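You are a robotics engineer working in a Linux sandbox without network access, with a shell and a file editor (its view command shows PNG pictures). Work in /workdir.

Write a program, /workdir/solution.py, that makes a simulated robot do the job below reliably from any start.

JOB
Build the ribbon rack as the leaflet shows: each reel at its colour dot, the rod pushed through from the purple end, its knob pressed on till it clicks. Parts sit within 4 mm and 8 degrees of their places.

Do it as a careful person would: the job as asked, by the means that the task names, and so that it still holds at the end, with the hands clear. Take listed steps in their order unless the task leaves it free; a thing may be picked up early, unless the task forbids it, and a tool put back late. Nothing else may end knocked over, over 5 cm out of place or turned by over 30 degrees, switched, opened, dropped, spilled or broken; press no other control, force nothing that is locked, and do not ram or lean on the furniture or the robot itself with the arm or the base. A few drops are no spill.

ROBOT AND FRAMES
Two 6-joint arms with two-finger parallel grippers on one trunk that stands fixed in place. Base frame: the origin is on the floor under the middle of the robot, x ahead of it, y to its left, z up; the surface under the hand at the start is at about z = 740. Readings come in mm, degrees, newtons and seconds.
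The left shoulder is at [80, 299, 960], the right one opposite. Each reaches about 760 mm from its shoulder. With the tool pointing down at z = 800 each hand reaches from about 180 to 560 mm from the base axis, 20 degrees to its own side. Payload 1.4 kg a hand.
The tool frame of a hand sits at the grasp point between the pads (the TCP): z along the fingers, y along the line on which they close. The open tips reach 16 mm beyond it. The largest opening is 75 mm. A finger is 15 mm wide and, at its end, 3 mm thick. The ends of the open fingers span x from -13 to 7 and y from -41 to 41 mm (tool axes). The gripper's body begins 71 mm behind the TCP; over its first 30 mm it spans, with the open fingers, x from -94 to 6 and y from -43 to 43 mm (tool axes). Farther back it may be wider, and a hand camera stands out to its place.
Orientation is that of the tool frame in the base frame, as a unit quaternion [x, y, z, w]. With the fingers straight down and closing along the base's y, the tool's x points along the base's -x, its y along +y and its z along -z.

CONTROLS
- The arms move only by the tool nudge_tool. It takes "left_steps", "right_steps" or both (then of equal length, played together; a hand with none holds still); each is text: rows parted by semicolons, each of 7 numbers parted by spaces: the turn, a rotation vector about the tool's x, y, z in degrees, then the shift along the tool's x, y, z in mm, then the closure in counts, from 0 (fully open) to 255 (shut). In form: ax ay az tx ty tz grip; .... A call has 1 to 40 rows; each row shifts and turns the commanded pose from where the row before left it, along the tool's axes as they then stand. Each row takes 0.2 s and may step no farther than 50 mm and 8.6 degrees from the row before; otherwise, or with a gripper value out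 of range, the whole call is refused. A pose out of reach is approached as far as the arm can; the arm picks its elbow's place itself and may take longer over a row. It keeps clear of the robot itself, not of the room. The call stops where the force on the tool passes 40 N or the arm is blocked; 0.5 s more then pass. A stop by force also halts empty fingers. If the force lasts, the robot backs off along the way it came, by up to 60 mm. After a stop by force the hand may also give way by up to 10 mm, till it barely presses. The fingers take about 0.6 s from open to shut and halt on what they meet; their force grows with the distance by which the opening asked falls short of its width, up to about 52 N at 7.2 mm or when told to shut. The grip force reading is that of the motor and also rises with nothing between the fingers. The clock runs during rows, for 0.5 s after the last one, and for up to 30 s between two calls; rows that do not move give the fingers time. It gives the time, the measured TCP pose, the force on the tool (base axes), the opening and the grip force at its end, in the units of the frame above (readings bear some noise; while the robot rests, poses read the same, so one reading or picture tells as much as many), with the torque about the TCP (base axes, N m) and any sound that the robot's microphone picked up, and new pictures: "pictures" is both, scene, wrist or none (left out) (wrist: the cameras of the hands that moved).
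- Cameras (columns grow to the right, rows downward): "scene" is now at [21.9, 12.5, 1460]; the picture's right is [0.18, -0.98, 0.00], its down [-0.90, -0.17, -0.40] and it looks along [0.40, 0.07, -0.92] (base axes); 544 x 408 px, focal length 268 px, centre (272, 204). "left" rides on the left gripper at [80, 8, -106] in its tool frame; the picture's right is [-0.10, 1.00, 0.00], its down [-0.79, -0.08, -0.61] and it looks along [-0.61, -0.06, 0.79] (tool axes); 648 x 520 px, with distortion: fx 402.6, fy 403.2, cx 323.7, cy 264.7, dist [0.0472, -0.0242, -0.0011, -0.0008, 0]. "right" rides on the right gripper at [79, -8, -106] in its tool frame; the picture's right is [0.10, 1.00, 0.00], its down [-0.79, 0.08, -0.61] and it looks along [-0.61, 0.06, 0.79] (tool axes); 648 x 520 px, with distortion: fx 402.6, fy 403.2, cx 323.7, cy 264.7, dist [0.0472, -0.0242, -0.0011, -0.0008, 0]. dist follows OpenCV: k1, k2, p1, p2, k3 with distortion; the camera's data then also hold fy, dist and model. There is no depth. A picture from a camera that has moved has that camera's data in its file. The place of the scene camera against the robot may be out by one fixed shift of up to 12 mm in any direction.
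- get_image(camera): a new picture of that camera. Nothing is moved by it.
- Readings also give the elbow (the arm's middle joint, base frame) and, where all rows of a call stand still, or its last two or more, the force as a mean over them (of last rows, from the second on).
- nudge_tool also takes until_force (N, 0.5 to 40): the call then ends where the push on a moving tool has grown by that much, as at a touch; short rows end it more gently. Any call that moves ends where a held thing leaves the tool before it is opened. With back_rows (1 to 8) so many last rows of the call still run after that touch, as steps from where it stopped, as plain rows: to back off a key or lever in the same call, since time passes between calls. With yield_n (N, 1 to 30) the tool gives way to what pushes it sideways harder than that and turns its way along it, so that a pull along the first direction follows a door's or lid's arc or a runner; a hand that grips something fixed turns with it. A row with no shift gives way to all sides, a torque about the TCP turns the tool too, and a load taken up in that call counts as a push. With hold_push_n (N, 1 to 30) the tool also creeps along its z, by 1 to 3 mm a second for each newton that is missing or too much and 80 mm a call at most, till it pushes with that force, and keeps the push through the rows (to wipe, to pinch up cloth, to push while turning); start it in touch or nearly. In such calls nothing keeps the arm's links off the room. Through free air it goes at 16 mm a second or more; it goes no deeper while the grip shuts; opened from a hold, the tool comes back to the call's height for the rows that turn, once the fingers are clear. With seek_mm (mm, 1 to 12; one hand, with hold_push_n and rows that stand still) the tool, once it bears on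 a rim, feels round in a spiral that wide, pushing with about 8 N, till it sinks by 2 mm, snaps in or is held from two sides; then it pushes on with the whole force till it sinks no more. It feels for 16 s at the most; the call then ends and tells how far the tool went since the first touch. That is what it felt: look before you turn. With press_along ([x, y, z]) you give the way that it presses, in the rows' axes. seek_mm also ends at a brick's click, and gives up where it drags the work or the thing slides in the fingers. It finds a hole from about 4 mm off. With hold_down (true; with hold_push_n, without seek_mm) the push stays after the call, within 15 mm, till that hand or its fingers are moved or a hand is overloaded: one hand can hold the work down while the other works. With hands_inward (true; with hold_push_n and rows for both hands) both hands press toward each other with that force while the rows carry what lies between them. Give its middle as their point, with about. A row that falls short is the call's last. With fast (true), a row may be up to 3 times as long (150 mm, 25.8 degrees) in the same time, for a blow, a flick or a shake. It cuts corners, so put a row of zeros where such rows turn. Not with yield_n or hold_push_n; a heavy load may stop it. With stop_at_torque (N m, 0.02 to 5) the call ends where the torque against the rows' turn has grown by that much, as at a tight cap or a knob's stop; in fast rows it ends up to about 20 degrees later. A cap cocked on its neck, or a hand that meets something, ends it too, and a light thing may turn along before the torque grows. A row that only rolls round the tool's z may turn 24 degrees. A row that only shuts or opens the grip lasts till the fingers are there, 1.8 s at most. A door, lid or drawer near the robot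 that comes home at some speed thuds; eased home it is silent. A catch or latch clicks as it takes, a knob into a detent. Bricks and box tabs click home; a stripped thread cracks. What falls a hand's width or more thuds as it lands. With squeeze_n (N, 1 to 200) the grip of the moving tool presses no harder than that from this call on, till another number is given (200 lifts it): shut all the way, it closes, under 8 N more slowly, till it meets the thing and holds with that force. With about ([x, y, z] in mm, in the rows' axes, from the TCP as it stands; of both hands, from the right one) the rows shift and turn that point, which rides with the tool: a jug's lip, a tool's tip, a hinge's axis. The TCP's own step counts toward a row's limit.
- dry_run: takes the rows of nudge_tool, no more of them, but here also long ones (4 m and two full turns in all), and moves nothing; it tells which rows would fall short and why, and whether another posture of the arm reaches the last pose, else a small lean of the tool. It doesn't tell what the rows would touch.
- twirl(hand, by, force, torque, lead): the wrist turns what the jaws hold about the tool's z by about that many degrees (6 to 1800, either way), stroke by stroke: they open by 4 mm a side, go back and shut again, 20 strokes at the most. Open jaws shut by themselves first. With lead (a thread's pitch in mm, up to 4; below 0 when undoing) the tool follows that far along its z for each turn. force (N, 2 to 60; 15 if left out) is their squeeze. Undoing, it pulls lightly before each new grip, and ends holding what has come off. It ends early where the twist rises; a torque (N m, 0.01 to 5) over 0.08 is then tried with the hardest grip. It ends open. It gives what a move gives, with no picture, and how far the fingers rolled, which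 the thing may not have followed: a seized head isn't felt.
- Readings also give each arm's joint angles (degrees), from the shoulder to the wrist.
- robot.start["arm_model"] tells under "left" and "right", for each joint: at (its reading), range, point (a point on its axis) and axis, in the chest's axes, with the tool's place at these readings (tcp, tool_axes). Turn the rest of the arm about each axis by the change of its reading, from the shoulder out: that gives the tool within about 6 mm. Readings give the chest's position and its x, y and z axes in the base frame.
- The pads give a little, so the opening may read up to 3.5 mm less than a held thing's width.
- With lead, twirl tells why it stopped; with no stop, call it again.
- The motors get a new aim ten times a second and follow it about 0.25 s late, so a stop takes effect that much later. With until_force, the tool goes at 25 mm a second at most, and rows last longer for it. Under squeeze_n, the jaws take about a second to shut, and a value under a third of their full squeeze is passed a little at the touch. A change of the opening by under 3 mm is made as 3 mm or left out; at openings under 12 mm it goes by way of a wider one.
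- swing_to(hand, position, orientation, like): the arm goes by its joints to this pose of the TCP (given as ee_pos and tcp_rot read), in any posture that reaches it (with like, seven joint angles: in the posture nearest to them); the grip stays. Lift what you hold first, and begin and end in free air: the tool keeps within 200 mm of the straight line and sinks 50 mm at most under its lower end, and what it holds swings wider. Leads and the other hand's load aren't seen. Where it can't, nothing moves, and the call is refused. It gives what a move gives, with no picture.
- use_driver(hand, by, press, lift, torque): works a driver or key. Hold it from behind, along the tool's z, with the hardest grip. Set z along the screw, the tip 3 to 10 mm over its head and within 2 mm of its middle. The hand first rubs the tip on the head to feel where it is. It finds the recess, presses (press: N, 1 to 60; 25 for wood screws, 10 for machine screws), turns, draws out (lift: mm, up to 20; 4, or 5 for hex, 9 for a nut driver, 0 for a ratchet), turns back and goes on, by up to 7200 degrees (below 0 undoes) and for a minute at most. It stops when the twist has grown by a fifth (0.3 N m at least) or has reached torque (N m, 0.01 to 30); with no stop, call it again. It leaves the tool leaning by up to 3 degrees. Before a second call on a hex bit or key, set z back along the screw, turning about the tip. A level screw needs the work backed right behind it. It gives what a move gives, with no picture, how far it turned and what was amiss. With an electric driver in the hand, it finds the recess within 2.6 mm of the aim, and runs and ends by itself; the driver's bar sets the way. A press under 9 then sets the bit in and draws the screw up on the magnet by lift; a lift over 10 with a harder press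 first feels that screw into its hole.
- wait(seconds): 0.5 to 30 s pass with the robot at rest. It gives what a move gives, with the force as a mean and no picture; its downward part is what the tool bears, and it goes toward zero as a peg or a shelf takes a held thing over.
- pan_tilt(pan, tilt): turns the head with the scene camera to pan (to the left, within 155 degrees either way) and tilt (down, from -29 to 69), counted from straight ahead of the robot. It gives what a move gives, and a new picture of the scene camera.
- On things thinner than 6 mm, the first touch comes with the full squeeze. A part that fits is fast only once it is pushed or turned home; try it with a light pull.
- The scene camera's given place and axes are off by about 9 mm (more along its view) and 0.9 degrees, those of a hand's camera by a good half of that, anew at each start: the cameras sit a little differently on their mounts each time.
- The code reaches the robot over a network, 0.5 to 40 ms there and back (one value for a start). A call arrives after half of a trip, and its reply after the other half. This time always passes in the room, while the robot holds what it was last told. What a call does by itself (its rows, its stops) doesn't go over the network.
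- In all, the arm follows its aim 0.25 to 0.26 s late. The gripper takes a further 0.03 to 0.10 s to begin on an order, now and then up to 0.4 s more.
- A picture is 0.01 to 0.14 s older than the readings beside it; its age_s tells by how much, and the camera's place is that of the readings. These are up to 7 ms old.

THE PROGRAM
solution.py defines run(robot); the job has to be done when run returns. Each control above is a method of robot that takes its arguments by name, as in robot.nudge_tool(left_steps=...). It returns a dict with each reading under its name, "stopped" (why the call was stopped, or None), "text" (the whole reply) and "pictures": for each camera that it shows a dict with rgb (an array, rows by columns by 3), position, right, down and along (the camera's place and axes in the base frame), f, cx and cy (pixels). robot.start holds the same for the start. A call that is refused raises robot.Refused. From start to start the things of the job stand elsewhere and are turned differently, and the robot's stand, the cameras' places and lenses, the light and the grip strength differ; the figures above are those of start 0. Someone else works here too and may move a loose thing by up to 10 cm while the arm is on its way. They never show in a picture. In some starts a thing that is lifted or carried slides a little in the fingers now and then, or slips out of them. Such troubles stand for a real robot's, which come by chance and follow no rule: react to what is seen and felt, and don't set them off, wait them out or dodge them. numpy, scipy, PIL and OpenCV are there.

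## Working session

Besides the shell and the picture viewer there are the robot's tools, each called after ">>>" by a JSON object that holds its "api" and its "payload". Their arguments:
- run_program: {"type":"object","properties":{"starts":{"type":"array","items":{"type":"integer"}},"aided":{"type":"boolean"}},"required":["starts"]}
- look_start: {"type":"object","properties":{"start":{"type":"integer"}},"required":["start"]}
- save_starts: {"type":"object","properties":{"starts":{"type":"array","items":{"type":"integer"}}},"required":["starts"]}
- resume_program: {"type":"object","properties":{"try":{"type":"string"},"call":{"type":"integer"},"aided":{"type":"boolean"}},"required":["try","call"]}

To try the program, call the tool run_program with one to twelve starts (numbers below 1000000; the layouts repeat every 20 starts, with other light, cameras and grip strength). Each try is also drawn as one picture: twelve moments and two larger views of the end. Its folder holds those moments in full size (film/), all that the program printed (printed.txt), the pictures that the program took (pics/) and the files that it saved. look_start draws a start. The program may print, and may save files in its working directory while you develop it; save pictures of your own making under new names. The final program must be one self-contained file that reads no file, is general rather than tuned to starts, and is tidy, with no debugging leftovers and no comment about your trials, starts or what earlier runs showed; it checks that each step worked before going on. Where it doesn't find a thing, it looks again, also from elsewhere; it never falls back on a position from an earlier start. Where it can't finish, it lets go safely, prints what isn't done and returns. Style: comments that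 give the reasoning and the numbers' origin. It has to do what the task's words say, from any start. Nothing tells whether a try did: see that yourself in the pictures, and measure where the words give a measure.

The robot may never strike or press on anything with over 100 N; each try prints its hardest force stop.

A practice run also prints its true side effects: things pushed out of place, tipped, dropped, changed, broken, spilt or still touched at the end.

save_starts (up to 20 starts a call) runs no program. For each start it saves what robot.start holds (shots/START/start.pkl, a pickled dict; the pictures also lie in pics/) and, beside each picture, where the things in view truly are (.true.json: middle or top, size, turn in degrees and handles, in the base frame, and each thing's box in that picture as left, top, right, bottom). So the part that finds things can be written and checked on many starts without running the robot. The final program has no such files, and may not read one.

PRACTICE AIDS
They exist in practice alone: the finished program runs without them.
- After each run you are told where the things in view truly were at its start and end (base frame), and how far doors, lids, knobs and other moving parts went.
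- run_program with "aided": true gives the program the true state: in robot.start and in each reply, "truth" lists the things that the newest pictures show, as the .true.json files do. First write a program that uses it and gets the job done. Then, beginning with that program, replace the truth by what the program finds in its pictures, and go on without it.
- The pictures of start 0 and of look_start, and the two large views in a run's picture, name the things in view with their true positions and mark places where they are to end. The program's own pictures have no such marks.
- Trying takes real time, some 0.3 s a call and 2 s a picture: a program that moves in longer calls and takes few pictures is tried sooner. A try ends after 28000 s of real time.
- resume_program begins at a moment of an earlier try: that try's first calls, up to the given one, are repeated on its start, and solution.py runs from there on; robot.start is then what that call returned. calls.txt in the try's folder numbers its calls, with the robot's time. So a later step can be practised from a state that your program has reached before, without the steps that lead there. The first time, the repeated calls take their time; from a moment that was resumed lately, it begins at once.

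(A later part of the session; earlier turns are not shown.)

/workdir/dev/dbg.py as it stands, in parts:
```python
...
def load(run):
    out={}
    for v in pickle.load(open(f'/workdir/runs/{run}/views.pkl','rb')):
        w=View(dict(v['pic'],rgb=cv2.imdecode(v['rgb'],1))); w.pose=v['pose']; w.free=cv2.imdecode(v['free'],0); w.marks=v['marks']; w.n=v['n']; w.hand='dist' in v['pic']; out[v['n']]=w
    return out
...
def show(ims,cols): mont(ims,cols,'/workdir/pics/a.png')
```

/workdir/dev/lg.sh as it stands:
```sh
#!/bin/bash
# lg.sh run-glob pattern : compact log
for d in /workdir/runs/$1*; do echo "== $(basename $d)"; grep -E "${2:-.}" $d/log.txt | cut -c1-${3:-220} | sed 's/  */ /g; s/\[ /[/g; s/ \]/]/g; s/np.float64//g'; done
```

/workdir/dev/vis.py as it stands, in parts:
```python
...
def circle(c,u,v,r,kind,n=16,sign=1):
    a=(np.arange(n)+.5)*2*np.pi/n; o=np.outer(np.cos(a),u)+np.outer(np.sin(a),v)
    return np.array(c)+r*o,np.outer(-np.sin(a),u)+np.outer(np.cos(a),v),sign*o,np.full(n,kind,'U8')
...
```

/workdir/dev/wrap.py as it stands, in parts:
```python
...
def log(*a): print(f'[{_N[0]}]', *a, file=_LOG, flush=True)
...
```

>>> {"api": "run_program", "payload": {"starts": [2,3,4,5,6,7], "aided": true}}

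```text
start 2: the program ran to its end; ended at 247 s after 161 calls; force stops 0; side effects: ribbon divider0 is still touched; picture: runs/019_start2/film.png
truly, at the start (base frame, mm): rack divider middle [428.0, -120.0, 777.0], turned -90.0 degrees; end plate middle [428.0, -170.0, 777.0], turned -90.0 degrees; rack divider middle [428.0, -220.0, 777.0], turned -90.0 degrees; rack divider middle [528.0, -120.0, 777.0], turned -90.0 degrees; rack divider middle [528.0, -170.0, 777.0], turned -90.0 degrees; end plate middle [528.0, -220.0, 777.0], turned -90.0 degrees; ribbon reel middle [438.0, 315.0, 776.0], turned 179.0 degrees; ribbon reel middle [543.0, 315.0, 776.0], turned 178.0 degrees; ribbon reel middle [438.0, 365.0, 776.0], turned 179.0 degrees; ribbon reel middle [543.0, 365.0, 776.0], turned 178.0 degrees; ribbon reel middle [438.0, 265.0, 776.0], turned 178.0 degrees; rack rod middle [643.0, 57.0, 766.0], turned 0.0 degrees
truly, at the end (base frame, mm): rack divider middle [476.0, -41.0, 853.0], turned -90.0 degrees; end plate middle [513.0, 166.0, 780.0], turned -90.0 degrees; rack divider middle [428.0, -220.0, 777.0], turned -90.0 degrees; rack divider middle [528.0, -120.0, 777.0], turned -90.0 degrees; rack divider middle [528.0, -170.0, 777.0], turned -90.0 degrees; end plate middle [513.0, 5.0, 780.0], turned -90.0 degrees; ribbon reel middle [438.0, 315.0, 776.0], turned 180.0 degrees; ribbon reel middle [543.0, 315.0, 776.0], turned 180.0 degrees; ribbon reel middle [438.0, 365.0, 776.0], turned 180.0 degrees; ribbon reel middle [543.0, 365.0, 776.0], turned 180.0 degrees; ribbon reel middle [438.0, 265.0, 776.0], turned 180.0 degrees; rack rod middle [643.0, 57.0, 766.0], turned 0.0 degrees; end knob middle [643.0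, 243.0, 759.0], turned -89.0 degrees; ribbon project board middle [523.0, 70.0, 753.0], turned -90.0 degrees; rack base middle [509.0, 85.0, 761.0], turned -90.0 degrees; leaflet middle [858.0, 93.0, 873.0], turned -76.0 degrees
FAILED fit_plate Trouble('the right arm does not reach there')
vel(arm,shift(0,0,90)@arm.pose()); arm.look(); job.park(arm)
    ~~~~~~~~~~^^^^^^^^^^^^^^^^^^^^^^^^^^^^^^
  File "solution.py", line 834, in travel
    arm.move(*[self.raised(arm, between(up, over, s)) for s in (.25, .5, .75, 1)])
    ~~~~~~~~^^^^^^^^^^^^^^^^^^^^^^^^^^^^^^^^^^^^^^^^^^^^^^^^^^^^^^^^^^^^^^^^^^^^^^
  File "solution.py", line 691, in move
    aims = self.lead(self.plan(poses, step))
                     ~~~~~~~~~^^^^^^^^^^^^^
  File "solution.py", line 685, in plan
    raise Trouble(f'the {self.side} arm does not reach there')
<run_path>.Trouble: the left arm does not reach there

start 3: the program ran to its end; ended at 244 s after 169 calls; force stops 0; side effects: ribbon divider0 is still touched; picture: runs/019_start3/film.png
truly, at the start (base frame, mm): rack divider middle [378.0, -170.0, 777.0], turned -90.0 degrees; end plate middle [378.0, -220.0, 777.0], turned -90.0 degrees; rack divider middle [378.0, -270.0, 777.0], turned -90.0 degrees; rack divider middle [478.0, -170.0, 777.0], turned -90.0 degrees; rack divider middle [478.0, -220.0, 777.0], turned -90.0 degrees; end plate middle [478.0, -270.0, 777.0], turned -90.0 degrees; ribbon reel middle [388.0, 265.0, 776.0], turned 179.0 degrees; ribbon reel middle [493.0, 265.0, 776.0], turned 178.0 degrees; ribbon reel middle [388.0, 315.0, 776.0], turned 179.0 degrees; ribbon reel middle [493.0, 315.0, 776.0], turned 178.0 degrees; ribbon reel middle [388.0, 215.0, 776.0], turned 178.0 degrees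; rack rod middle [593.0, 7.0, 766.0], turned 0.0 degrees; end knob middle [593.0, 193.0, 759.0], turned -93.0 degrees; rack base middle [459.0, 35.0, 761.0], turned -90.0 degrees; ribbon project board middle [473.0, 20.0, 753.0], turned -90.0 degrees
truly, at the end (base frame, mm): rack divider middle [427.0, -92.0, 851.0], turned -90.0 degrees; end plate middle [463.0, 115.0, 780.0], turned -90.0 degrees; rack divider middle [378.0, -270.0, 777.0], turned -90.0 degrees; rack divider middle [478.0, -170.0, 777.0], turned -90.0 degrees; rack divider middle [478.0, -220.0, 777.0], turned -90.0 degrees; end plate middle [461.0, -46.0, 780.0], turned -90.0 degrees; ribbon reel middle [388.0, 265.0, 776.0], turned 180.0 degrees; ribbon reel middle [493.0, 265.0, 776.0], turned 180.0 degrees; ribbon reel middle [388.0, 315.0, 776.0], turned 180.0 degrees; ribbon reel middle [493.0, 315.0, 776.0], turned 180.0 degrees; ribbon reel middle [388.0, 215.0, 776.0], turned 180.0 degrees; rack rod middle [593.0, 7.0, 766.0], turned 0.0 degrees; end knob middle [593.0, 193.0, 759.0], turned -90.0 degrees; ribbon project board middle [473.0, 20.0, 753.0], turned -90.0 degrees; rack base middle [458.0, 35.0, 761.0], turned -90.0 degrees; leaflet middle [800.0, 95.0, 873.0], turned -78.0 degrees
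FAILED fit_plate Trouble('the right arm does not reach there')

start 4: the program ran to its end; ended at 100 s after 63 calls; force stops 0; side effects: ribbon end0 is still touched; picture: runs/019_start4/film.png
truly, at the start (base frame, mm): rack divider middle [328.0, -170.0, 777.0], turned -90.0 degrees; end plate middle [328.0, -220.0, 777.0], turned -90.0 degrees; rack divider middle [328.0, -270.0, 777.0], turned -90.0 degrees; rack divider middle [428.0, -170.0, 777.0], turned -90.0 degrees; rack divider middle [428.0, -220.0, 777.0], turned -90.0 degrees; end plate middle [428.0, -270.0, 777.0], turned -90.0 degrees; ribbon reel middle [338.0, 265.0, 776.0], turned 179.0 degrees; ribbon reel middle [443.0, 265.0, 776.0], turned 178.0 degrees; ribbon reel middle [338.0, 315.0, 776.0], turned 179.0 degrees; ribbon reel middle [443.0, 315.0, 776.0], turned 178.0 degrees; ribbon reel middle [338.0, 215.0, 776.0], turned 178.0 degrees; rack rod middle [543.0, 7.0, 766.0], turned 0.0 degrees; end knob middle [543.0, 193.0, 759.0], turned -93.0 degrees; rack base middle [409.0, 35.0, 761.0], turned -90.0 degrees; ribbon project board middle [423.0, 20.0, 753.0], turned -90.0 degrees; leaflet middle [741.0, 105.0, 873.0], turned -88.0 degrees
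truly, at the end (base frame, mm): rack divider middle [328.0, -170.0, 777.0], turned -90.0 degrees; end plate middle [378.0, -90.0, 853.0], turned -90.0 degrees; rack divider middle [328.0, -270.0, 777.0], turned -90.0 degrees; rack divider middle [428.0, -170.0, 777.0], turned -90.0 degrees; rack divider middle [428.0, -220.0, 777.0], turned -90.0 degrees; end plate middle [428.0, -270.0, 777.0], turned -90.0 degrees; ribbon reel middle [338.0, 265.0, 776.0], turned 180.0 degrees; ribbon reel middle [443.0, 265.0, 776.0], turned 180.0 degrees; ribbon reel middle [338.0, 315.0, 776.0], turned 180.0 degrees; ribbon reel middle [443.0, 315.0, 776.0], turned 180.0 degrees; ribbon reel middle [338.0, 215.0, 776.0], turned 180.0 degrees; rack rod middle [543.0, 7.0, 766.0], turned 0.0 degrees; end knob middle [543.0, 193.0, 759.0], turned -91.0 degrees; ribbon project board middle [423.0, 20.0, 753.0], turned -90.0 degrees; rack base middle [409.0, 35.0, 761.0], turned -90.0 degrees; leaflet middle [741.0, 105.0, 873.0], turned -88.0 degrees
FAILED fit_plate Trouble('the right arm does not reach there')

start 5: the program ran to its end; ended at 776 s after 630 calls; force stops 0; side effects: ribbon end1 is still touched; picture: runs/019_start5/film.png
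truly, at the start (base frame, mm): rack divider middle [328.0, -120.0, 777.0], turned -90.0 degrees; end plate middle [328.0, -170.0, 777.0], turned -90.0 degrees; rack divider middle [328.0, -220.0, 777.0], turned -90.0 degrees; rack divider middle [428.0, -120.0, 777.0], turned -90.0 degrees; rack divider middle [428.0, -170.0, 777.0], turned -90.0 degrees; end plate middle [428.0, -220.0, 777.0], turned -90.0 degrees; ribbon reel middle [338.0, 315.0, 776.0], turned 179.0 degrees; ribbon reel middle [443.0, 315.0, 776.0], turned 178.0 degrees; ribbon reel middle [338.0, 365.0, 776.0], turned 179.0 degrees; ribbon reel middle [443.0, 365.0, 776.0], turned 178.0 degrees; ribbon reel middle [338.0, 265.0, 776.0], turned 178.0 degrees; rack rod middle [543.0, 57.0, 766.0], turned 0.0 degrees; end knob middle [543.0, 243.0, 759.0], turned -93.0 degrees; ribbon project board middle [423.0, 70.0, 753.0], turned -90.0 degrees; rack base middle [409.0, 85.0, 761.0], turned -90.0 degrees
truly, at the end (base frame, mm): end plate middle [406.0, 234.0, 780.0], turned -71.0 degrees; rack divider middle [440.0, -90.0, 763.0], turned 90.0 degrees; rack divider middle [448.0, 114.0, 780.0], turned -71.0 degrees; end plate middle [458.0, 83.0, 780.0], turned -71.0 degrees; ribbon reel middle [412.0, 216.0, 794.0], turned -161.0 degrees; ribbon reel middle [422.0, 189.0, 794.0], turned -161.0 degrees; ribbon reel middle [432.0, 159.0, 794.0], turned -161.0 degrees; ribbon reel middle [440.0, 137.0, 794.0], turned -160.0 degrees; ribbon reel middle [507.0, 177.0, 759.0], turned -75.0 degrees; rack rod middle [517.0, 149.0, 774.0], turned 150.0 degrees; end knob middle [543.0, 243.0, 759.0], turned -179.0 degrees; ribbon project board middle [423.0, 70.0, 753.0], turned -90.0 degrees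; rack base middle [429.0, 157.0, 761.0], turned -71.0 degrees; leaflet middle [728.0, 135.0, 873.0], turned -97.0 degrees
FAILED fit_plate Trouble('the divider is not where it was')
FAILED thread_rod Trouble('the rod does not go through')
vel(arm,shift(0,0,90)@arm.pose()); arm.look(); job.park(arm)
    ~~~~~~~~~~^^^^^^^^^^^^^^^^^^^^^^^^^^^^^^
  File "solution.py", line 834, in travel
    arm.move(*[self.raised(arm, between(up, over, s)) for s in (.25, .5, .75, 1)])
    ~~~~~~~~^^^^^^^^^^^^^^^^^^^^^^^^^^^^^^^^^^^^^^^^^^^^^^^^^^^^^^^^^^^^^^^^^^^^^^
  File "solution.py", line 691, in move
    aims = self.lead(self.plan(poses, step))
                     ~~~~~~~~~^^^^^^^^^^^^^
  File "solution.py", line 685, in plan
    raise Trouble(f'the {self.side} arm does not reach there')
<run_path>.Trouble: the left arm does not reach there

start 6: the program ran to its end; ended at 83 s after 48 calls; force stops 0; side effects: none; picture: runs/019_start6/film.png
truly, at the start (base frame, mm): rack divider middle [228.0, -120.0, 777.0], turned -90.0 degrees; end plate middle [228.0, -170.0, 777.0], turned -90.0 degrees; rack divider middle [228.0, -220.0, 777.0], turned -90.0 degrees; rack divider middle [328.0, -120.0, 777.0], turned -90.0 degrees; rack divider middle [328.0, -170.0, 777.0], turned -90.0 degrees; end plate middle [328.0, -220.0, 777.0], turned -90.0 degrees; ribbon reel middle [238.0, 315.0, 776.0], turned 179.0 degrees; ribbon reel middle [343.0, 315.0, 776.0], turned 178.0 degrees; ribbon reel middle [238.0, 365.0, 776.0], turned 179.0 degrees; ribbon reel middle [343.0, 365.0, 776.0], turned 178.0 degrees; ribbon reel middle [238.0, 265.0, 776.0], turned 178.0 degrees; rack rod middle [443.0, 57.0, 766.0], turned 0.0 degrees; end knob middle [443.0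, 243.0, 759.0], turned -93.0 degrees; rack base middle [309.0, 85.0, 761.0], turned -90.0 degrees; ribbon project board middle [323.0, 70.0, 753.0], turned -90.0 degrees; leaflet middle [653.0, 84.0, 873.0], turned -79.0 degrees
truly, at the end (base frame, mm): rack divider middle [228.0, -120.0, 777.0], turned -90.0 degrees; end plate middle [228.0, -170.0, 777.0], turned -90.0 degrees; rack divider middle [228.0, -220.0, 777.0], turned -90.0 degrees; rack divider middle [328.0, -120.0, 777.0], turned -90.0 degrees; rack divider middle [328.0, -170.0, 777.0], turned -90.0 degrees; end plate middle [328.0, -220.0, 777.0], turned -90.0 degrees; ribbon reel middle [238.0, 315.0, 776.0], turned 179.0 degrees; ribbon reel middle [343.0, 315.0, 776.0], turned 178.0 degrees; ribbon reel middle [238.0, 365.0, 776.0], turned 179.0 degrees; ribbon reel middle [343.0, 365.0, 776.0], turned 178.0 degrees; ribbon reel middle [238.0, 265.0, 776.0], turned 178.0 degrees; rack rod middle [443.0, 57.0, 766.0], turned 0.0 degrees; end knob middle [443.0, 243.0, 759.0], turned -93.0 degrees; ribbon project board middle [323.0, 70.0, 753.0], turned -90.0 degrees; rack base middle [309.0, 85.0, 761.0], turned -90.0 degrees
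FAILED fit_plate Trouble('the end plate is not where it was')
vel(arm,shift(0,0,90)@arm.pose()); arm.look(); job.park(arm)
    ~~~~~~~~~~^^^^^^^^^^^^^^^^^^^^^^^^^^^^^^
  File "solution.py", line 834, in travel
    arm.move(*[self.raised(arm, between(up, over, s)) for s in (.25, .5, .75, 1)])
    ~~~~~~~~^^^^^^^^^^^^^^^^^^^^^^^^^^^^^^^^^^^^^^^^^^^^^^^^^^^^^^^^^^^^^^^^^^^^^^
  File "solution.py", line 691, in move
    aims = self.lead(self.plan(poses, step))
                     ~~~~~~~~~^^^^^^^^^^^^^
  File "solution.py", line 685, in plan
    raise Trouble(f'the {self.side} arm does not reach there')
<run_path>.Trouble: the left arm does not reach there

start 7: the program ran to its end; ended at 672 s after 517 calls; force stops 0; side effects: none; picture: runs/019_start7/film.png
truly, at the start (base frame, mm): rack divider middle [328.0, -170.0, 777.0], turned -90.0 degrees; end plate middle [328.0, -220.0, 777.0], turned -90.0 degrees; rack divider middle [328.0, -270.0, 777.0], turned -90.0 degrees; rack divider middle [428.0, -170.0, 777.0], turned -90.0 degrees; rack divider middle [428.0, -220.0, 777.0], turned -90.0 degrees; end plate middle [428.0, -270.0, 777.0], turned -90.0 degrees; ribbon reel middle [338.0, 265.0, 776.0], turned 179.0 degrees; ribbon reel middle [443.0, 265.0, 776.0], turned 178.0 degrees; ribbon reel middle [338.0, 315.0, 776.0], turned 179.0 degrees; ribbon reel middle [443.0, 315.0, 776.0], turned 178.0 degrees; ribbon reel middle [338.0, 215.0, 776.0], turned 178.0 degrees; rack rod middle [543.0, 7.0, 766.0], turned 0.0 degrees; end knob middle [543.0, 193.0, 759.0], turned -93.0 degrees; rack base middle [409.0, 35.0, 761.0], turned -90.0 degrees; ribbon project board middle [423.0, 20.0, 753.0], turned -90.0 degrees
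truly, at the end (base frame, mm): rack divider middle [415.0, 85.0, 780.0], turned -91.0 degrees; end plate middle [415.0, 119.0, 780.0], turned -91.0 degrees; rack divider middle [414.0, 54.0, 780.0], turned -91.0 degrees; rack divider middle [414.0, 23.0, 780.0], turned -91.0 degrees; rack divider middle [413.0, -8.0, 780.0], turned -91.0 degrees; end plate middle [412.0, -42.0, 780.0], turned -91.0 degrees; ribbon reel middle [415.0, 102.0, 794.0], turned 179.0 degrees; ribbon reel middle [414.0, 70.0, 794.0], turned 179.0 degrees; ribbon reel middle [414.0, 40.0, 794.0], turned 179.0 degrees; ribbon reel middle [413.0, 8.0, 794.0], turned -1.0 degrees; ribbon reel middle [413.0, -22.0, 794.0], turned -1.0 degrees; rack rod middle [414.0, 34.0, 793.0], turned -1.0 degrees; end knob middle [415.0, 138.0, 793.0], turned 179.0 degrees; rack base middle [410.0, 38.0, 761.0], turned -91.0 degrees; ribbon project board middle [423.0, 20.0, 753.0], turned -90.0 degrees; leaflet middle [759.0, 72.0, 873.0], turned -82.0 degrees
```

```bash
cd /workdir; dev/lg.sh 019 "^\[[0-9]+\] (cal|base |true|FAILED)|T new|>>|refine.* 0\.[0-6][0-9]? \[" 200 | head -90
```

```text
== 019_start2
[3] base [500.85 125.77 765.5 0. 0. 1.75]
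[17] cal 7 [1.18 1.18 0.7 1.48 1.18 1.31 0.67] [-2.58 -0.93 -0.97 -4.05 -1.42 -2.62] [-34.73 23.49 1.4]
[32] cal 7 [1.88 2.25 1.06 2. 1.04 1.61 0.89] [1.48 -0.53 -1.33 -2.12 -0.84 -0.09] [-8.01 22.66 3.22]
[32] true base [509. 85. 761.]
[80] T new end plate [513. 4. 780.] -90.0 0
[80] refine end plate [2.06 1.08 0.36 0.01 0. -0.04] 36 0.5 [0.99 0.39 1.05 0.29 0.5 0.95]
[110] T new end plate [513. 166. 780.] -90.0 0
[158] FAILED Trouble('the right arm does not reach there') 
== 019_start3
[3] base [455.47 11.52 765.5 0. 0. 1.76]
[17] cal 7 [0.73 1.53 0.65 0.81 1.71 1.01 0.61] [-1.55 -1.58 -0.53 5.16 0.06 -1.47] [8.65 -34.63 -6.1]
[32] cal 7 [1.97 1.07 1.86 1.13 1.48 1.12 1.04] [2.28 -1.15 -0.41 0.48 1.93 -1.69] [9.02 -33.88 0.03]
[32] true base [459. 35. 761.]
[81] T new end plate [463. -46. 780.] -90.0 0
[115] T new end plate [463. 115. 780.] -90.0 0
[162] FAILED Trouble('the right arm does not reach there') 
== 019_start4
[3] base [399.76 39.53 765.5 0. 0. 2.27]
[17] cal 7 [1.55 1.83 1.68 0.95 0.91 1.58 1.13] [-2.09 -1. -0.48 0.38 0.72 -2.16] [-18.07 -10.37 0.12]
[32] cal 7 [1.25 0.85 0.83 0.73 0.27 1.19 0.85] [2.27 -1.2 -0.62 1.32 -0.14 4.73] [8.69 -13.54 -2.01]
[32] true base [409. 35. 761.]
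[56] FAILED Trouble('the right arm does not reach there') 
== 019_start5
[3] base [399.21 80.91 765.5 0. 0. 0.31]
[17] cal 7 [1.96 2.51 1.21 1.52 4.57 1.41 0.78] [-0.22 -1.35 -0.27 0.86 1.15 -0.36] [-7.93 -7.74 -2.17]
[32] cal 7 [1.38 0.82 1.15 0.83 1.31 1.43 1.6] [0.7 -1.13 -0.46 3.18 0.93 -4.14] [6.06 -4.54 -2.45]
[32] true base [409. 85. 761.]
[75] T new end plate [412. 4. 780.] -90.0 0
[103] T new end plate [412. 166. 780.] -91.0 0
[264] T new rack divider [413. 132. 780.] -90.0 0
[300] T new rack divider [413. 101. 780.] -91.0 0
[300] refine divider [1.05 -0.73 -0.42 0.01 -0.01 -0.47] 28 0.42 [1.02 0.3 1.67 0.28 0.5 1.33]
[300] FAILED Trouble('the divider is not where it was') 
[315] refine divider [-0.32 -0.36 0.1 0. 0.03 -1.11] 37 0.56 [1.72 0.31 2.18 0.27 0.49 0.88]
[347] T new rack divider [413. 39. 780.] -91.0 0
[370] T new ribbon reel [413. 148. 794.] 180.0 90
[393] T new ribbon reel [413. 117. 794.] 180.0 90
[417] T new ribbon reel [413. 87. 794.] 180.0 90
[440] T new ribbon reel [413. 56. 794.] 180.0 90
[473] T new ribbon reel [413. 23. 794.] 180.0 90
[509] T new rack divider [430. -117. 779.] -90.0 8
[509] T new end plate [413. 8. 780.] -90.0 4
[509] T new ribbon reel [413. 151. 794.] -180.0 90
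[509] T new ribbon reel [413. 120. 794.] 180.0 90
[509] T new ribbon reel [413. 27. 794.] -180.0 90
[511] T new rack divider [431. -121. 780.] -88.0 8
[530] T new rack divider [414. 42. 780.] -90.0 0
[530] T new rack base [409. 88. 761.] -90.0 0
[544] T new rack divider [414. 135. 780.] -90.0 0
[544] T new end plate [413. 169. 780.] -90.0 0
[544] T new rack divider [414. 104. 780.] -90.0 0
[544] T new rack divider [432. -118. 781.] -91.0 13
[544] T new ribbon reel [413. 90. 794.] -180.0 90
[544] T new ribbon reel [414. 59. 794.] -180.0 90
[546] T new rack divider [433. -121. 782.] -89.0 14
[567] T new rack divider [446. -124. 788.] -89.0 41
[576] T new rack divider [441. -125. 787.] -88.0 33
[588] T new rack divider [412. 152. 780.] -87.0 0
[588] T new end plate [410. 186. 780.] -87.0 0
[588] T new rack divider [414. 121. 780.] -88.0 0
[588] T new rack divider [435. -122. 784.] -92.0 20
[588] T new rack divider [416. 60. 780.] -87.0 1
[588] T new end plate [418. 28. 781.] -87.0 5
[588] T new ribbon reel [411. 167. 794.] -178.0 90
[588] T new ribbon reel [413. 136. 794.] -178.0 90
[588] T new ribbon reel [414. 105. 794.] -178.0 90
[588] T new ribbon reel [415. 75. 794.] -177.0 90
[588] T new ribbon reel [417. 47. 794.] -169.0 89
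[588] T new rack base [410. 106. 761.] -87.0 0
[590] T new rack divider [411. 164. 780.] -88.0 0
[590] T new end plate [409. 198. 780.] -88.0 0
[590] T new rack divider [436. -113. 784.] -90.0 25
[590] T new rack divider [414. 73. 780.] -88.0 6
[590] T new end plate [415. 37. 780.] -88.0 0
[590] T new ribbon reel [410. 178. 794.] -178.0 90
[590] T new rack base [408. 117. 761.] -88.0 0
[592] T new rack divider [409. 179. 780.] -87.0 0
[592] T new end plate [407. 213. 780.] -87.0 0
[592] T new rack divider [411. 149. 780.] -87.0 0
[592] T new rack divider [413. 89. 780.] -87.0 6
[592] T new end plate [415. 52. 780.] -87.0 3
[592] T new ribbon reel [408. 193. 794.] -177.0 90
[592] T new ribbon reel [409. 162. 794.] -177.0 90
[592] T new ribbon reel [411. 129. 794.] -177.0 90
[592] T new ribbon reel [415. 75. 797.] -107.0 77
[592] T new rack base [407. 133. 761.] -87.0 0
[594] T new rack divider [408. 188. 780.] -86.0 0
[594] T new end plate [405. 221. 780.] -86.0 0
[594] T new rack divider [410. 157. 780.] -86.0 0
```

```bash
cd /workdir; dev/lg.sh 019 "refine|took|wide" 150 | awk 'NR<75'; dev/lg.sh 019_start4 . 150 | tail -22
```

```text
== 019_start2
[43] refine end plate [1.19 -1.03 0.64 0.01 0. -0.34] 70 0.97 [0.73 0.21 1. 0.25 0.49 0.51]
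[48] took end plate 11.6 [-0.72 -0.38 -0.11 -0.2 0.2 0.14]
[80] refine end plate [2.06 1.08 0.36 0.01 0. -0.04] 36 0.5 [0.99 0.39 1.05 0.29 0.5 0.95]
[84] took end plate 11.6 [-1.22 0.11 -0.12 -0.08 0.31 -0.06]
[110] refine end plate [0.64 -2.06 -2.44 -0.06 -0. -0.31] 69 0.96 [0.69 0.19 0.98 0.25 0.49 0.48]
[113] took end plate 11.6 [0.68 0.07 0.92 -0.04 0.07 0.13]
[144] refine divider [-0.19 -0.51 1.35 0.05 0.02 -0.56] 55 0.95 [2.06 0.37 1.62 0.24 0.49 0.43]
[150] took divider 5.7 [0. 0.14 0.59 -0.05 0.18 -0.06]
== 019_start3
[45] refine end plate [1.77 -0.13 -0.97 0.02 -0.02 -0.2] 63 0.88 [0.59 0.22 1.33 0.26 0.49 0.54]
[49] took end plate 11.8 [0.98 0.64 1.66 -0.09 0.07 0.06]
[81] refine end plate [1.42 -2. 0.12 -0. 0.01 -0.16] 51 0.71 [0.53 0.32 1.01 0.28 0.49 0.73]
[87] took end plate 11.8 [-0.21 0.56 -0.09 0.34 0.12 0.11]
[115] refine end plate [0.17 -0.99 -1.39 -0.05 0.01 -0.46] 66 0.92 [0.62 0.23 1.43 0.27 0.49 0.65]
[122] took end plate 11.8 [-0.39 -0.61 -1.42 -0.03 0.03 -0.04]
[150] refine divider [1.14 -0.28 -0.15 -0. 0.01 -0.48] 59 0.89 [0.87 0.2 1.1 0.24 0.49 0.38]
[155] took divider 5.6 [0.02 0.28 0.64 0.03 0.17 0.02]
== 019_start4
[45] refine end plate [0.84 0.18 -0.23 0.03 0. -0.71] 69 0.96 [1.12 0.16 1.51 0.26 0.5 0.46]
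[48] took end plate 11.7 [1.26 -0.28 1.03 -0.02 -0.44 0.2]
== 019_start5
[45] refine end plate [2.84 -1.28 -1.17 -0.08 0.01 -0.21] 71 0.99 [0.62 0.21 1.59 0.27 0.49 0.61]
[49] took end plate 11.8 [0.54 -0.36 -0.04 0. -0.17 -0.17]
[75] refine end plate [-1.5 -0.17 -0.07 0.01 0.02 -0.77] 59 0.82 [0.55 0.3 1.61 0.28 0.49 0.9]
[78] took end plate 11.8 [2.04 -0.05 2.14 -0.08 -0.23 -0.17]
[103] refine end plate [1.3 -2.38 -1.82 -0.1 -0. -0.51] 64 0.89 [0.62 0.23 1.58 0.27 0.49 0.64]
[106] took end plate 11.8 [0.68 -0.01 0.99 -0.04 -0.02 -0.16]
[137] refine divider [2.07 -0.08 -0.26 -0.05 0.02 -0.39] 55 0.83 [1.22 0.22 1.34 0.25 0.49 0.41]
[141] took divider 5.5 [-0.09 0.72 1.25 0.25 -0.02 -0.08]
[264] refine divider [2.43 -2.13 0.36 -0.03 0.03 -0.27] 62 0.94 [1.08 0.22 1.41 0.26 0.49 0.44]
[268] took divider 5.5 [0.1 -0.07 1.19 -0.03 0.1 0.06]
[300] refine divider [1.05 -0.73 -0.42 0.01 -0.01 -0.47] 28 0.42 [1.02 0.3 1.67 0.28 0.5 1.33]
[315] refine divider [-0.32 -0.36 0.1 0. 0.03 -1.11] 37 0.56 [1.72 0.31 2.18 0.27 0.49 0.88]
[319] took divider 5.5 [0.9 0.11 0.16 0.23 -0.21 -0.13]
[347] refine red reel [1.2 2.8 -2.31 0.06 0. -0.3] 81 0.99 [0.4 0.14 0.97 0.25 0.01 0.33]
[351] took red reel 21.5 [-1.34 -0.01 0.36 0.25 0.64 0.16]
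[370] refine yellow reel [-0.92 2.49 -1.29 -0.01 -0. -0.47] 107 0.96 [0.42 0.1 1.01 0.22 0.01 0.27]
[373] took yellow reel 21.5 [-0.25 0.47 0.72 0.11 0.2 -0.13]
[393] refine green reel [0.45 1.91 -0.95 -0.05 0. -0.41] 88 0.92 [0.42 0.15 1.02 0.26 0.01 0.36]
[397] took green reel 21.5 [1.38 -0.16 0.92 0.12 -0.15 -0.06]
[417] refine blue reel [-0.99 1.69 -1.96 0. -0. -0.69] 88 0.79 [0.4 0.12 1.01 0.22 0.01 0.33]
[420] took blue reel 21.5 [0.19 -0.45 0.27 0.1 0.26 -0.15]
[440] refine purple reel [0.99 0.21 -1.04 0.02 -0. -0.25] 87 0.78 [0.43 0.13 1.05 0.24 0.01 0.37]
[445] took purple reel 21.5 [-1.25 0.3 -1.04 0.45 0.37 0.07]
[473] refine rod [0.04 -1.34 -3.74 -0.02 -0. -0.03] 116 0.91 [0.12 1.31 0.83 0.26 0.01 0.1]
[482] took rod 20.4 [-0.06 0.57 -1.02 0.25 0.21 0.07]
== 019_start6
[45] refine end plate [0.94 0.47 0.26 -0. 0. -0.01] 6 0.08 [2.81 0.6 2.01 0.3 0.5 2.84]
 self.refine(arm, part)
 File "solution.py", line 941, in refine
== 019_start7
[45] refine end plate [0.98 -0.98 -1.51 0.01 -0.02 -1.96] 52 0.72 [0.92 0.21 1.23 0.27 0.5 0.56]
[49] took end plate 11.8 [-0.09 -0.16 0.93 0.24 -0.19 -0.34]
[75] refine end plate [-1.04 -3.21 -0.58 -0.03 0.01 -1.86] 44 0.61 [0.77 0.26 2.32 0.29 0.5 0.82]
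[78] took end plate 11.8 [0.44 -0.85 1.02 0.15 -0.07 -0.07]
[107] refine divider [1.23 -0.13 -0.38 -0.01 0.01 -0.17] 63 0.95 [0.94 0.19 1.55 0.25 0.49 0.42]
[110] took divider 5.7 [0.99 0.55 1.4 -0.04 -0.16 0.14]
[147] refine divider [1.42 -2.39 -0.44 -0.09 0.02 -0.1] 64 0.97 [0.8 0.2 1.41 0.25 0.49 0.45]
[152] took divider 5.7 [-0.22 -0.05 1.08 -0.15 0.13 0.02]
[184] refine divider [-0.77 -1.36 -0.9 -0.04 -0. -0.3] 60 0.91 [0.78 0.19 1.82 0.26 0.49 0.49]
[187] took divider 5.7 [-0.81 -0.53 0.74 0.02 0.11 0.03]
[213] refine divider [-0.53 -1.72 -0.64 -0.07 0.03 -0.24] 58 0.88 [1.22 0.26 2.01 0.25 0.49 0.5]
[216] took divider 5.7 [0.32 -0.28 0.9 -0.08 -0.04 0.13]
[245] refine red reel [1.4 1.57 -2.03 0. 0. -0.47] 76 0.9 [0.4 0.15 0.87 0.25 0.01 0.36]
[248] took red reel 21.7 [0.58 0.12 0.91 0.03 -0.09 -0.24]
[272] refine yellow reel [0.23 1.86 -2.88 0.06 -0. -0.47] 80 0.95 [0.42 0.13 0.95 0.24 0.01 0.31]
[276] took yellow reel 21.7 [0.88 -0.21 0.61 0.04 -0.16 0.12]
[308] refine green reel [1.2 1.79 -1.79 0. 0. -0.55] 77 0.92 [0.41 0.14 0.93 0.24 0.01 0.35]
[311] took green reel 21.7 [0.96 0.34 0.49 0.03 0.05 -0.08]
[334] refine blue reel [0.23 0.88 -3.43 0.07 0. -0.45] 80 0.9 [0.42 0.13 0.97 0.24 0.01 0.32]
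[337] took blue reel 21.7 [-0.66 -0.31 -0.5 0.04 0.11 0.19]
[370] refine purple reel [1.42 0.87 -1.2 -0.08 -0. -0.38] 80 0.95 [0.48 0.16 1.03 0.24 0.01 0.41]
[373] took purple reel 21.7 [0.82 -0.05 0.7 0.09 -0.15 -0.17]
== 019_start4
[0] mount 0.9622641509433962 [78.57 4.54 -108.39 -28.02 -31.62 91.46]
[0] mount 0.9528301886792453 [81.84 -12.9 -98.1 -30.62 -27.73 81.2]
[3] base [399.76 39.53 765.5 0. 0. 2.27]
[17] cal 7 [1.55 1.83 1.68 0.95 0.91 1.58 1.13] [-2.09 -1. -0.48 0.38 0.72 -2.16] [-18.07 -10.37 0.12]
[32] cal 7 [1.25 0.85 0.83 0.73 0.27 1.19 0.85] [2.27 -1.2 -0.62 1.32 -0.14 4.73] [8.69 -13.54 -2.01]
[32] true base [409. 35. 761.]
[41] PLATE 0 25
[45] refine end plate [0.84 0.18 -0.23 0.03 0. -0.71] 69 0.96 [1.12 0.16 1.51 0.26 0.5 0.46]
[48] took end plate 11.7 [1.26 -0.28 1.03 -0.02 -0.44 0.2]
[53] T held end plate [-0.27 -0.08 1.28] -90.0 0
[54] T held end plate [-0.27 -0.08 1.28] -90.0 0
[54] base [0.64 -0.43 0.13 -0.07 -0.03 -0.1] 213 0.96 [0.29 0.21 0.3 0.18 0.2 0.17]
[54] base [-1.22 0.11 0.15 0.1 0.06 0.02] 229 1.0 [0.23 0.67 1.02 0.31 0.41 0.2]
[54] grip end plate [-0.63 -0.11 -3.18 -0.02 -2.54 0.03] 56 0.59 [0.79 0.13 0.69 0.18 1.92 0.19]
[56] FAILED Trouble('the right arm does not reach there') 
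[57] T held end plate [-0.38 0.65 4.28] -90.0 1
[58] T held end plate [-0.38 0.65 4.28] -90.0 1
[61] T held end plate [-0.55 0.34 3.86] -90.0 1
[63] T held end plate [-0.69 0.23 3.67] -90.0 1
```

```bash
cd /workdir; dev/lg.sh 019 "PLATE|REEL|tap|home|stuck" 150 | sed 's/ tap //; s/np.float64//g' | awk 'NR<140'
```

```text
== 019_start2
[39] PLATE 0 None
[70]True ((0.0), (0.0)) [-0.11 -0.26 0.] [3.73 0.01 0.48 -0.82] -> [0.26 -0.27 -6.87] [0.6 -0.4 0.6]
[72] home [0.97 -0.19 0.7 0.23 0.02 0.22] [0.8 0.7 1.8]
[100]True ((0.0), (0.0)) [-0.48 0.1 0.] [5.5 0.04 -0.42 -0.37] -> [-1.4 0.41 -3.43] [-0.7 -0.6 2.6]
[102] home [1.12 -0.07 -1.43 0.06 -0.12 -0.35] [-1.1 0.7 5.6]
[105] PLATE 5 25
[135]True ((0.0), (0.0)) [0.27 -0.31 0.] [3.93 0.05 0.35 0.89] -> [0.06 0.49 -6.99] [0.5 -0.7 1.3]
[137] home [0.33 0.08 -1.36 -0.21 0.32 0.21] [0. 0.8 3.3]
[140] PLATE 1 None
== 019_start3
[41] PLATE 0 None
[71]True ((0.0), (0.0)) [-0.19 -0.39 0.] [4.77 0.28 -0.44 -0.72] -> [-0.48 -0.54 -8.69] [-0.9 -0.7 0.4]
[73] home [0.61 -0.07 0.99 -0.06 0.16 0.09] [1. 0.9 4.7]
[105]True ((0.0), (0.0)) [-0.46 0.4 0.] [5.4 -0.46 -0.61 0.77] -> [0.03 0.37 -7.58] [-1.2 1.2 1.3]
[107] home [0.51 -0.09 0.65 0.03 0.05 0.08] [0. 0.2 5.2]
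[110] PLATE 5 5
[141]True ((0.0), (0.0)) [0.33 -0.33 0.] [4.71 -0.08 0.21 -0.1] -> [-0.85 -0.99 -7.82] [-0.3 -0.3 0.3]
[143] home [0.33 0.04 0.96 0.17 -0.02 0.38] [1.4 -0.1 2.5]
[146] PLATE 1 25
== 019_start4
[41] PLATE 0 25
== 019_start5
[41] PLATE 0 None
[65]True ((0.0), (0.0)) [-0.13 -0.23 0.] [4.7 0.15 -0.2 -0.31] -> [-0.67 -0.61 -5.88] [0.1 -0.1 1.]
[67] home [-0.31 -0.36 1.17 0.18 -0.19 0.11] [1.3 -0.1 4.3]
[93]True ((0.0), (0.0)) [-0.08 0.25 0.] [5.29 -0.05 -0.63 0.53] -> [-1.18 0.64 -7.24] [-1.4 0.4 0.7]
[95] home [0.09 -0.22 0.46 0.02 0.19 -0.25] [1.2 0.7 6.9]
[98] PLATE 5 0
[128]True ((0.0), (0.0)) [0.17 0.09 0.] [5.37 -0.05 0.3 0.02] -> [-0.96 -0.74 -6.01] [-0.6 -0.3 0.8]
[130] home [0.23 -0.14 1.38 0.16 0.02 -0.1] [1.7 1.9 4.3]
[133] PLATE 1 30
[167] stuck [3.68 3.61 22.58 1.1 -0.4 -0.29] [0.6 -0.5 3.6]
[177]True ((0.0), (0.0)) [-0.06 -0. 0.] [3.55 -0.1 0.13 0.37] -> [-0.14 -0.21 0.18] [-1.7 -2.1 3.1]
[183]True ((-0.6), (0.0)) [-0.92 -0.31 0.] [4.46 0.1 0.52 0.25] -> [-1.91 -1.27 -1.1] [-0.9 -0.8 2.8]
[198]False ((0.6), (0.0)) [0.18 -0.59 0.] [5.61 0.2 0.27 -0.88] -> [0.31 0.71 -1.24] [0.2 -0.9 3.5]
[213]False ((0.0), (0.3)) [1.46 1.58 0.] [7.96 0.76 0.52 -0.6] -> [3.02 4.02 6.51] [-1.9 -2.5 3.7]
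[227] stuck [2.91 3.21 23.18 2.05 -0.89 -0.3] [1.2 0.9 3.8]
[255]True ((0.0), (0.0)) [-0.15 -0.52 0.] [5.54 0.48 0.17 -0.31] -> [-0.8 -1.3 -3.] [2.1 0.3 1.9]
[257] home [-0.3 -0.18 -1.57 0.32 0. -0.01] [1.4 1.9 0.7]
[260] PLATE 2 20
[291]True ((0.0), (0.0)) [0.13 -0.12 0.] [4.79 0.76 -0.04 -0.73] -> [-0.76 -0.76 -6.92] [-1.5 -1.7 0.2]
[293] home [-0.27 -0.35 -0.44 -0.01 -0.07 -0.12] [-1.1 -0.6 4.1]
[296] PLATE 3 10
[312] PLATE 4 5
[337]True ((0.0), (0.0)) [0. 0.39 0.] [5.51 0.29 -0.26 0.33] -> [-0.7 -0.42 -4.89] [-0.9 0.3 -0.4]
[339] home [-0.15 -0.15 0.74 -0.19 0. -0.03] [1.7 -0.8 2.6]
[342] REEL red
[362]True (0, 0) [-0.09 0.23 0.] [4.07 -0.14 -0.25 0.25] -> [-2.41 1.14 -7.99] [-1.2 0.1 1.1]
[364] home [-1.83 0.82 1.29 0.02 0.23 -0.04] [0. 1. 6.8]
[367] REEL yellow
[385]True (0, 0) [-0.5 0.25 0.] [4.12 -0.08 -0.25 -0.03] -> [-2.6 1.26 -7.5] [-0.6 0.4 -0.1]
[387] home [-0.77 0.2 1.29 0.06 0.05 -0.11] [2.2 -0.6 7.5]
[390] REEL green
[409]True (0, 0) [-0.24 0.48 0.] [4.04 -0.01 -0.02 0.43] -> [-2.79 1.83 -7.88] [-1.3 0.3 0.]
[411] home [-0.71 0.58 -0.14 0.01 0.18 0.11] [1.4 -0.4 6.9]
[414] REEL blue
[432]True (0, 0) [-0.27 0.24 0.] [4.82 0.08 -0.05 -0.01] -> [-2.18 1.41 -7.21] [-0.2 -0.4 0.4]
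[434] home [-0.97 0.49 2.24 0.03 0.22 0.07] [1.2 -0.3 5.2]
[437] REEL purple
[461]True (0, 0) [-0.04 0.34 0.] [4.98 0.04 -0.06 0.38] -> [-0.42 0.72 -2.87] [0.3 -1.3 1.3]
[463] home [1.11 -3.93 23.51 -1.56 -0.15 -0.06] [-0.6 0. -1.5]
[465] home [1.93 -0.85 -3.82 -0.41 -0.3 -0.02] [1.2 0.8 11.]
== 019_start6
[41] PLATE 0 25
== 019_start7
[41] PLATE 0 25
[66]True ((0.0), (0.0)) [0.01 -0.15 0.] [3.11 0.31 0.12 0.04] -> [-0.81 -0.82 -6.1] [-0.2 -2.2 0.5]
[68] home [-0.02 -0.13 -1.61 -0.07 0.04 -0.15] [1.6 2.5 1.3]
[71] PLATE 5 0
[98]True ((0.0), (0.0)) [0.3 0.06 0.] [5.8 0.56 -0.14 0.44] -> [-0.81 -0.66 -8.7] [1.5 0.4 -0.1]
[100] home [0.51 -0.06 1.14 0.33 0.01 0.22] [1.6 0.1 4.4]
[103] PLATE 1 15
[138]False ((0.0), (0.0)) [0.31 -0.01 0.] [0.89 0.36 0.53 -0.13] -> [-0.22 -0.5 -7.62] [0.3 0.6 0.6]
[140] home [0.22 -0.29 1.52 -0.09 -0. 0.14] [0.3 0.5 3.5]
[143] PLATE 2 10
[175]True ((0.0), (0.0)) [-0.04 0.43 0.] [5.04 0.16 -0.44 0.32] -> [-1.07 -0.58 -7.1] [-0.3 -0.8 0.]
[177] home [-0.41 0.21 1.66 0.01 -0.07 0.16] [-0.2 -0.1 2.9]
[180] PLATE 3 0
[204]True ((0.0), (0.0)) [-0.03 0.11 0.] [5.59 0.78 -0.15 -0.06] -> [-0.68 -0.41 -2.16] [0.6 -0.5 0.7]
[206] home [0.14 -0.14 1.58 -0.03 -0.06 -0.02] [1.6 1.4 2.1]
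[209] PLATE 4 0
[235]True ((0.0), (0.0)) [-0.14 -0.32 0.] [3.46 0.15 -0.06 -0.5] -> [-0.64 -0.68 -8.2] [-0.1 0. 0.5]
[237] home [-0.1 0.27 1.13 0.03 0.28 0.1] [2. 0. 4.7]
[240] REEL red
[263]True (0, 0) [0.49 -0.34 0.] [4.05 -0.27 -0.11 -0.56] -> [-2.32 1.04 -8.69] [-0.8 0.5 0.1]
[265] home [-0.28 1.26 2.51 0.17 -0.06 -0.18] [2. -1.6 7.3]
[268] REEL yellow
[300]False (0, 0) [0.47 -0.38 0.] [5.78 0.15 -0.67 -0.54] -> [-1.64 0.91 -7.04] [-1.1 0.4 0.2]
[302] home [-0.49 0.04 1.89 -0.05 0.19 -0.19] [0.8 -0.2 5.4]
[305] REEL green
[325]True (0, 0) [0.51 -0.08 0.] [4.71 0.07 0.08 0.19] -> [-1.06 0.97 -7.77] [0.4 -0.1 -0.1]
[327] home [-0.4 0.6 -0. 0.03 0.07 -0.15] [1.2 -1.8 2.3]
[330] REEL blue
[361]False (0, 0) [3.31 0.06 0.] [5.53 -0.33 -0.24 0.25] -> [1.58 0.7 -4.36] [-1.2 0.5 -0.3]
[363] home [1.58 -0.92 2.11 -0.36 -0.21 -0.24] [-1.2 0.1 5.9]
[366] REEL purple
[385]True (0, 0) [7.63 -0.44 0.] [2.58 -0.15 -0.11 0.06] -> [4.39 0.6 -8.78] [-0.6 1.3 0.1]
[387] home [2.22 -0.17 1.69 0. 0.24 -0.35] [-0.9 0.1 5.]
```

```bash
cd /workdir; dev/lg.sh 019 "  grip" 130 | grep -v reel; cat > /tmp/a.py <<'P'
from dbg import *
ims=[]
for run,ns in (('019_start4',(53,54)),('019_start7',None),('019_start5',None)):
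    V=load(run)
    if ns is None:
        import re
        n=[int(re.match(r'\[(\d+)',l)[1]) for l in open(f'/workdir/runs/{run}/log.txt') if '  grip divider' in l][0]; ns=(n-1,n)
    for n in ns:
        v=V[n]; uv,good,T,_=v.marks[-1]
        sc=4; im=cv2.resize((255*(v.rgb/255.)**.8).astype(np.uint8),None,fx=sc,fy=sc,interpolation=cv2.INTER_CUBIC)
        for p,g in zip(uv,good): cv2.circle(im,tuple(np.round(((p+.5)*sc-.5)*16).astype(int)),24,(0,255,0) if g else (255,0,255),-1,cv2.LINE_AA,4)
        c=(uv.min(0)+uv.max(0))/2
        ims.append(np.ascontiguousarray(cv2.getRectSubPix(im,(330,480),tuple(float(round(x*sc)) for x in c))[::-1,::-1,::-1]))
show([ims[i] for i in (0,2,4,1,3,5)],3)
P
cd dev; PYTHONPATH=. python /tmp/a.py
```

```text
== 019_start2
[54] grip end plate [0.1 -0.14 0.39 -0.07 -1.29 0.04] 86 0.85 [0.49 0.11 0.42 0.18 1.22 0.19]
[90] grip end plate [-1.66 -0.11 -2.29 -0.04 -1.34 0.02] 66 0.67 [0.48 0.12 0.42 0.18 1.33 0.19]
[119] grip end plate [-2.09 -0.1 -1.97 -0.04 -2.15 0.03] 69 0.78 [0.49 0.1 0.43 0.18 1.23 0.19]
[156] grip divider [-1.02 -0.01 -3.84 0.02 -2.24 0.04] 65 0.72 [0.53 0.11 0.46 0.17 1.52 0.18]
== 019_start3
[55] grip end plate [-0.74 -0.04 1.55 -0.03 -0.67 0.02] 81 0.89 [0.42 0.11 0.35 0.19 1.19 0.19]
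[93] grip end plate [-0.62 0.02 0.45 0.02 -0.81 0.01] 84 0.9 [0.43 0.12 0.33 0.17 1.29 0.19]
[128] grip end plate [0.31 -0.03 1.07 -0.04 -0.53 0.01] 75 0.95 [0.47 0.11 0.4 0.19 1.41 0.19]
[161] grip divider [-1.97 0.03 -2.01 0.05 -2.13 0.03] 60 0.82 [0.51 0.12 0.45 0.18 1.51 0.18]
== 019_start4
[54] grip end plate [-0.63 -0.11 -3.18 -0.02 -2.54 0.03] 56 0.59 [0.79 0.13 0.69 0.18 1.92 0.19]
== 019_start5
[55] grip end plate [-1.02 0.22 1.86 0.05 -0.23 -0.07] 89 0.93 [0.48 0.11 0.36 0.18 1.29 0.19]
[84] grip end plate [-0.39 0.08 2. 0.04 0.28 -0.02] 67 0.86 [0.54 0.14 0.5 0.19 1.42 0.19]
[112] grip end plate [0.06 0.14 1.27 0.02 -1.32 -0.04] 75 0.97 [0.63 0.12 0.44 0.19 1.73 0.19]
[147] grip divider [-7.29 0.06 1.01 0.04 -0.79 -0.01] 35 0.43 [0.68 0.14 0.56 0.19 3.56 0.19]
[239] grip divider [4.44 0.16 -4.09 0.09 -2.54 -0.01] 49 0.55 [0.87 0.14 0.81 0.18 2.06 0.19]
[274] grip divider [-1.38 0.07 -1.6 0.04 -1.5 -0.01] 31 0.43 [0.6 0.16 0.63 0.19 1.61 0.19]
[325] grip divider [1.51 -0. -1.11 -0. 0.92 0.] 48 0.53 [1.12 0.16 1. 0.18 2.09 0.2]
[487] grip rod [-0.02 0.03 0.58 4.79 0. 0.03] 47 0.45 [0.17 0.68 0.49 0.29 0.2 0.14]
== 019_start6
== 019_start7
[55] grip end plate [-1.86 -0.06 -0.72 -0.02 -2.41 0.02] 71 0.76 [0.52 0.11 0.46 0.17 1.33 0.18]
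[84] grip end plate [0.06 -0.11 -0.61 -0.08 -0.36 0.02] 74 0.83 [0.49 0.13 0.41 0.18 1.31 0.19]
[116] grip divider [-1.12 -0.02 1.18 0.01 -0.74 0.02] 70 0.82 [0.48 0.13 0.39 0.18 1.24 0.19]
[158] grip divider [-0.96 -0.05 1.83 -0.01 -0.46 0.02] 73 0.86 [0.48 0.12 0.41 0.18 1.36 0.19]
[193] grip divider [-0.13 -0.08 -0.2 -0.02 0.09 0.03] 77 0.88 [0.51 0.12 0.43 0.18 1.32 0.19]
[222] grip divider [0.81 -0.01 -1.58 -0.01 2.44 0.01] 66 0.74 [0.77 0.13 0.76 0.19 1.63 0.19]
[404] grip rod [0.06 0.12 0.19 -0.36 -0. 0.31] 93 0.94 [0.15 0.67 0.37 0.17 0.2 0.09]
[478] grip knob [-0.05 0.02 0.81 1.09 -0. 0.] 14 0.61 [0.17 0.68 0.37 2.98 0.2 0.2]Traceback (most recent call last):
  File "/tmp/a.py", line 1, in <module>
    from dbg import *
  File "/workdir/dev/dbg.py", line 3, in <module>
    from lib import *
  File "/workdir/dev/lib.py", line 3, in <module>
    import cv2
ModuleNotFoundError: No module named 'cv2'
```

View /workdir/pics/a.png

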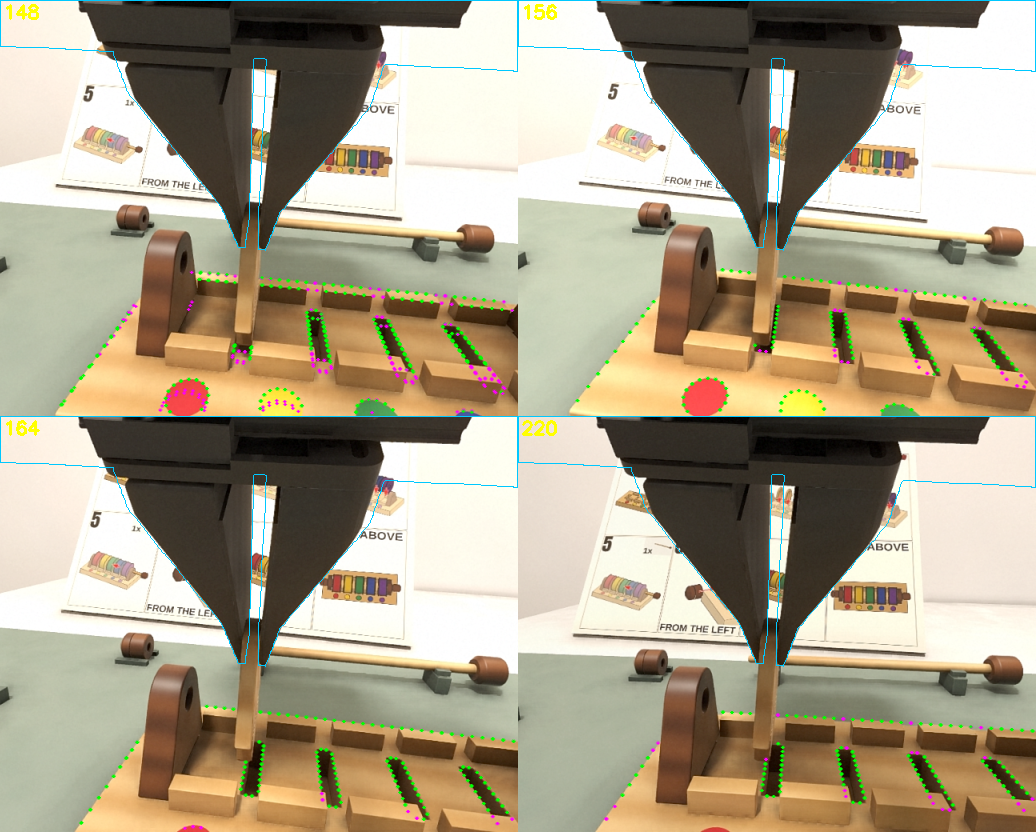

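```bash
cd /workdir; cat > dev/py <<'P'
#!/bin/bash
# run a python script from stdin with dev helpers
cd /workdir; (echo "import sys; sys.path.insert(0,'/workdir/dev')"; echo "from dbg import *"; cat) > /tmp/_p.py; python /tmp/_p.py
P
chmod +x dev/py; sed -i 1d /tmp/a.py; dev/py < /tmp/a.py
```

```text
(no output)
```

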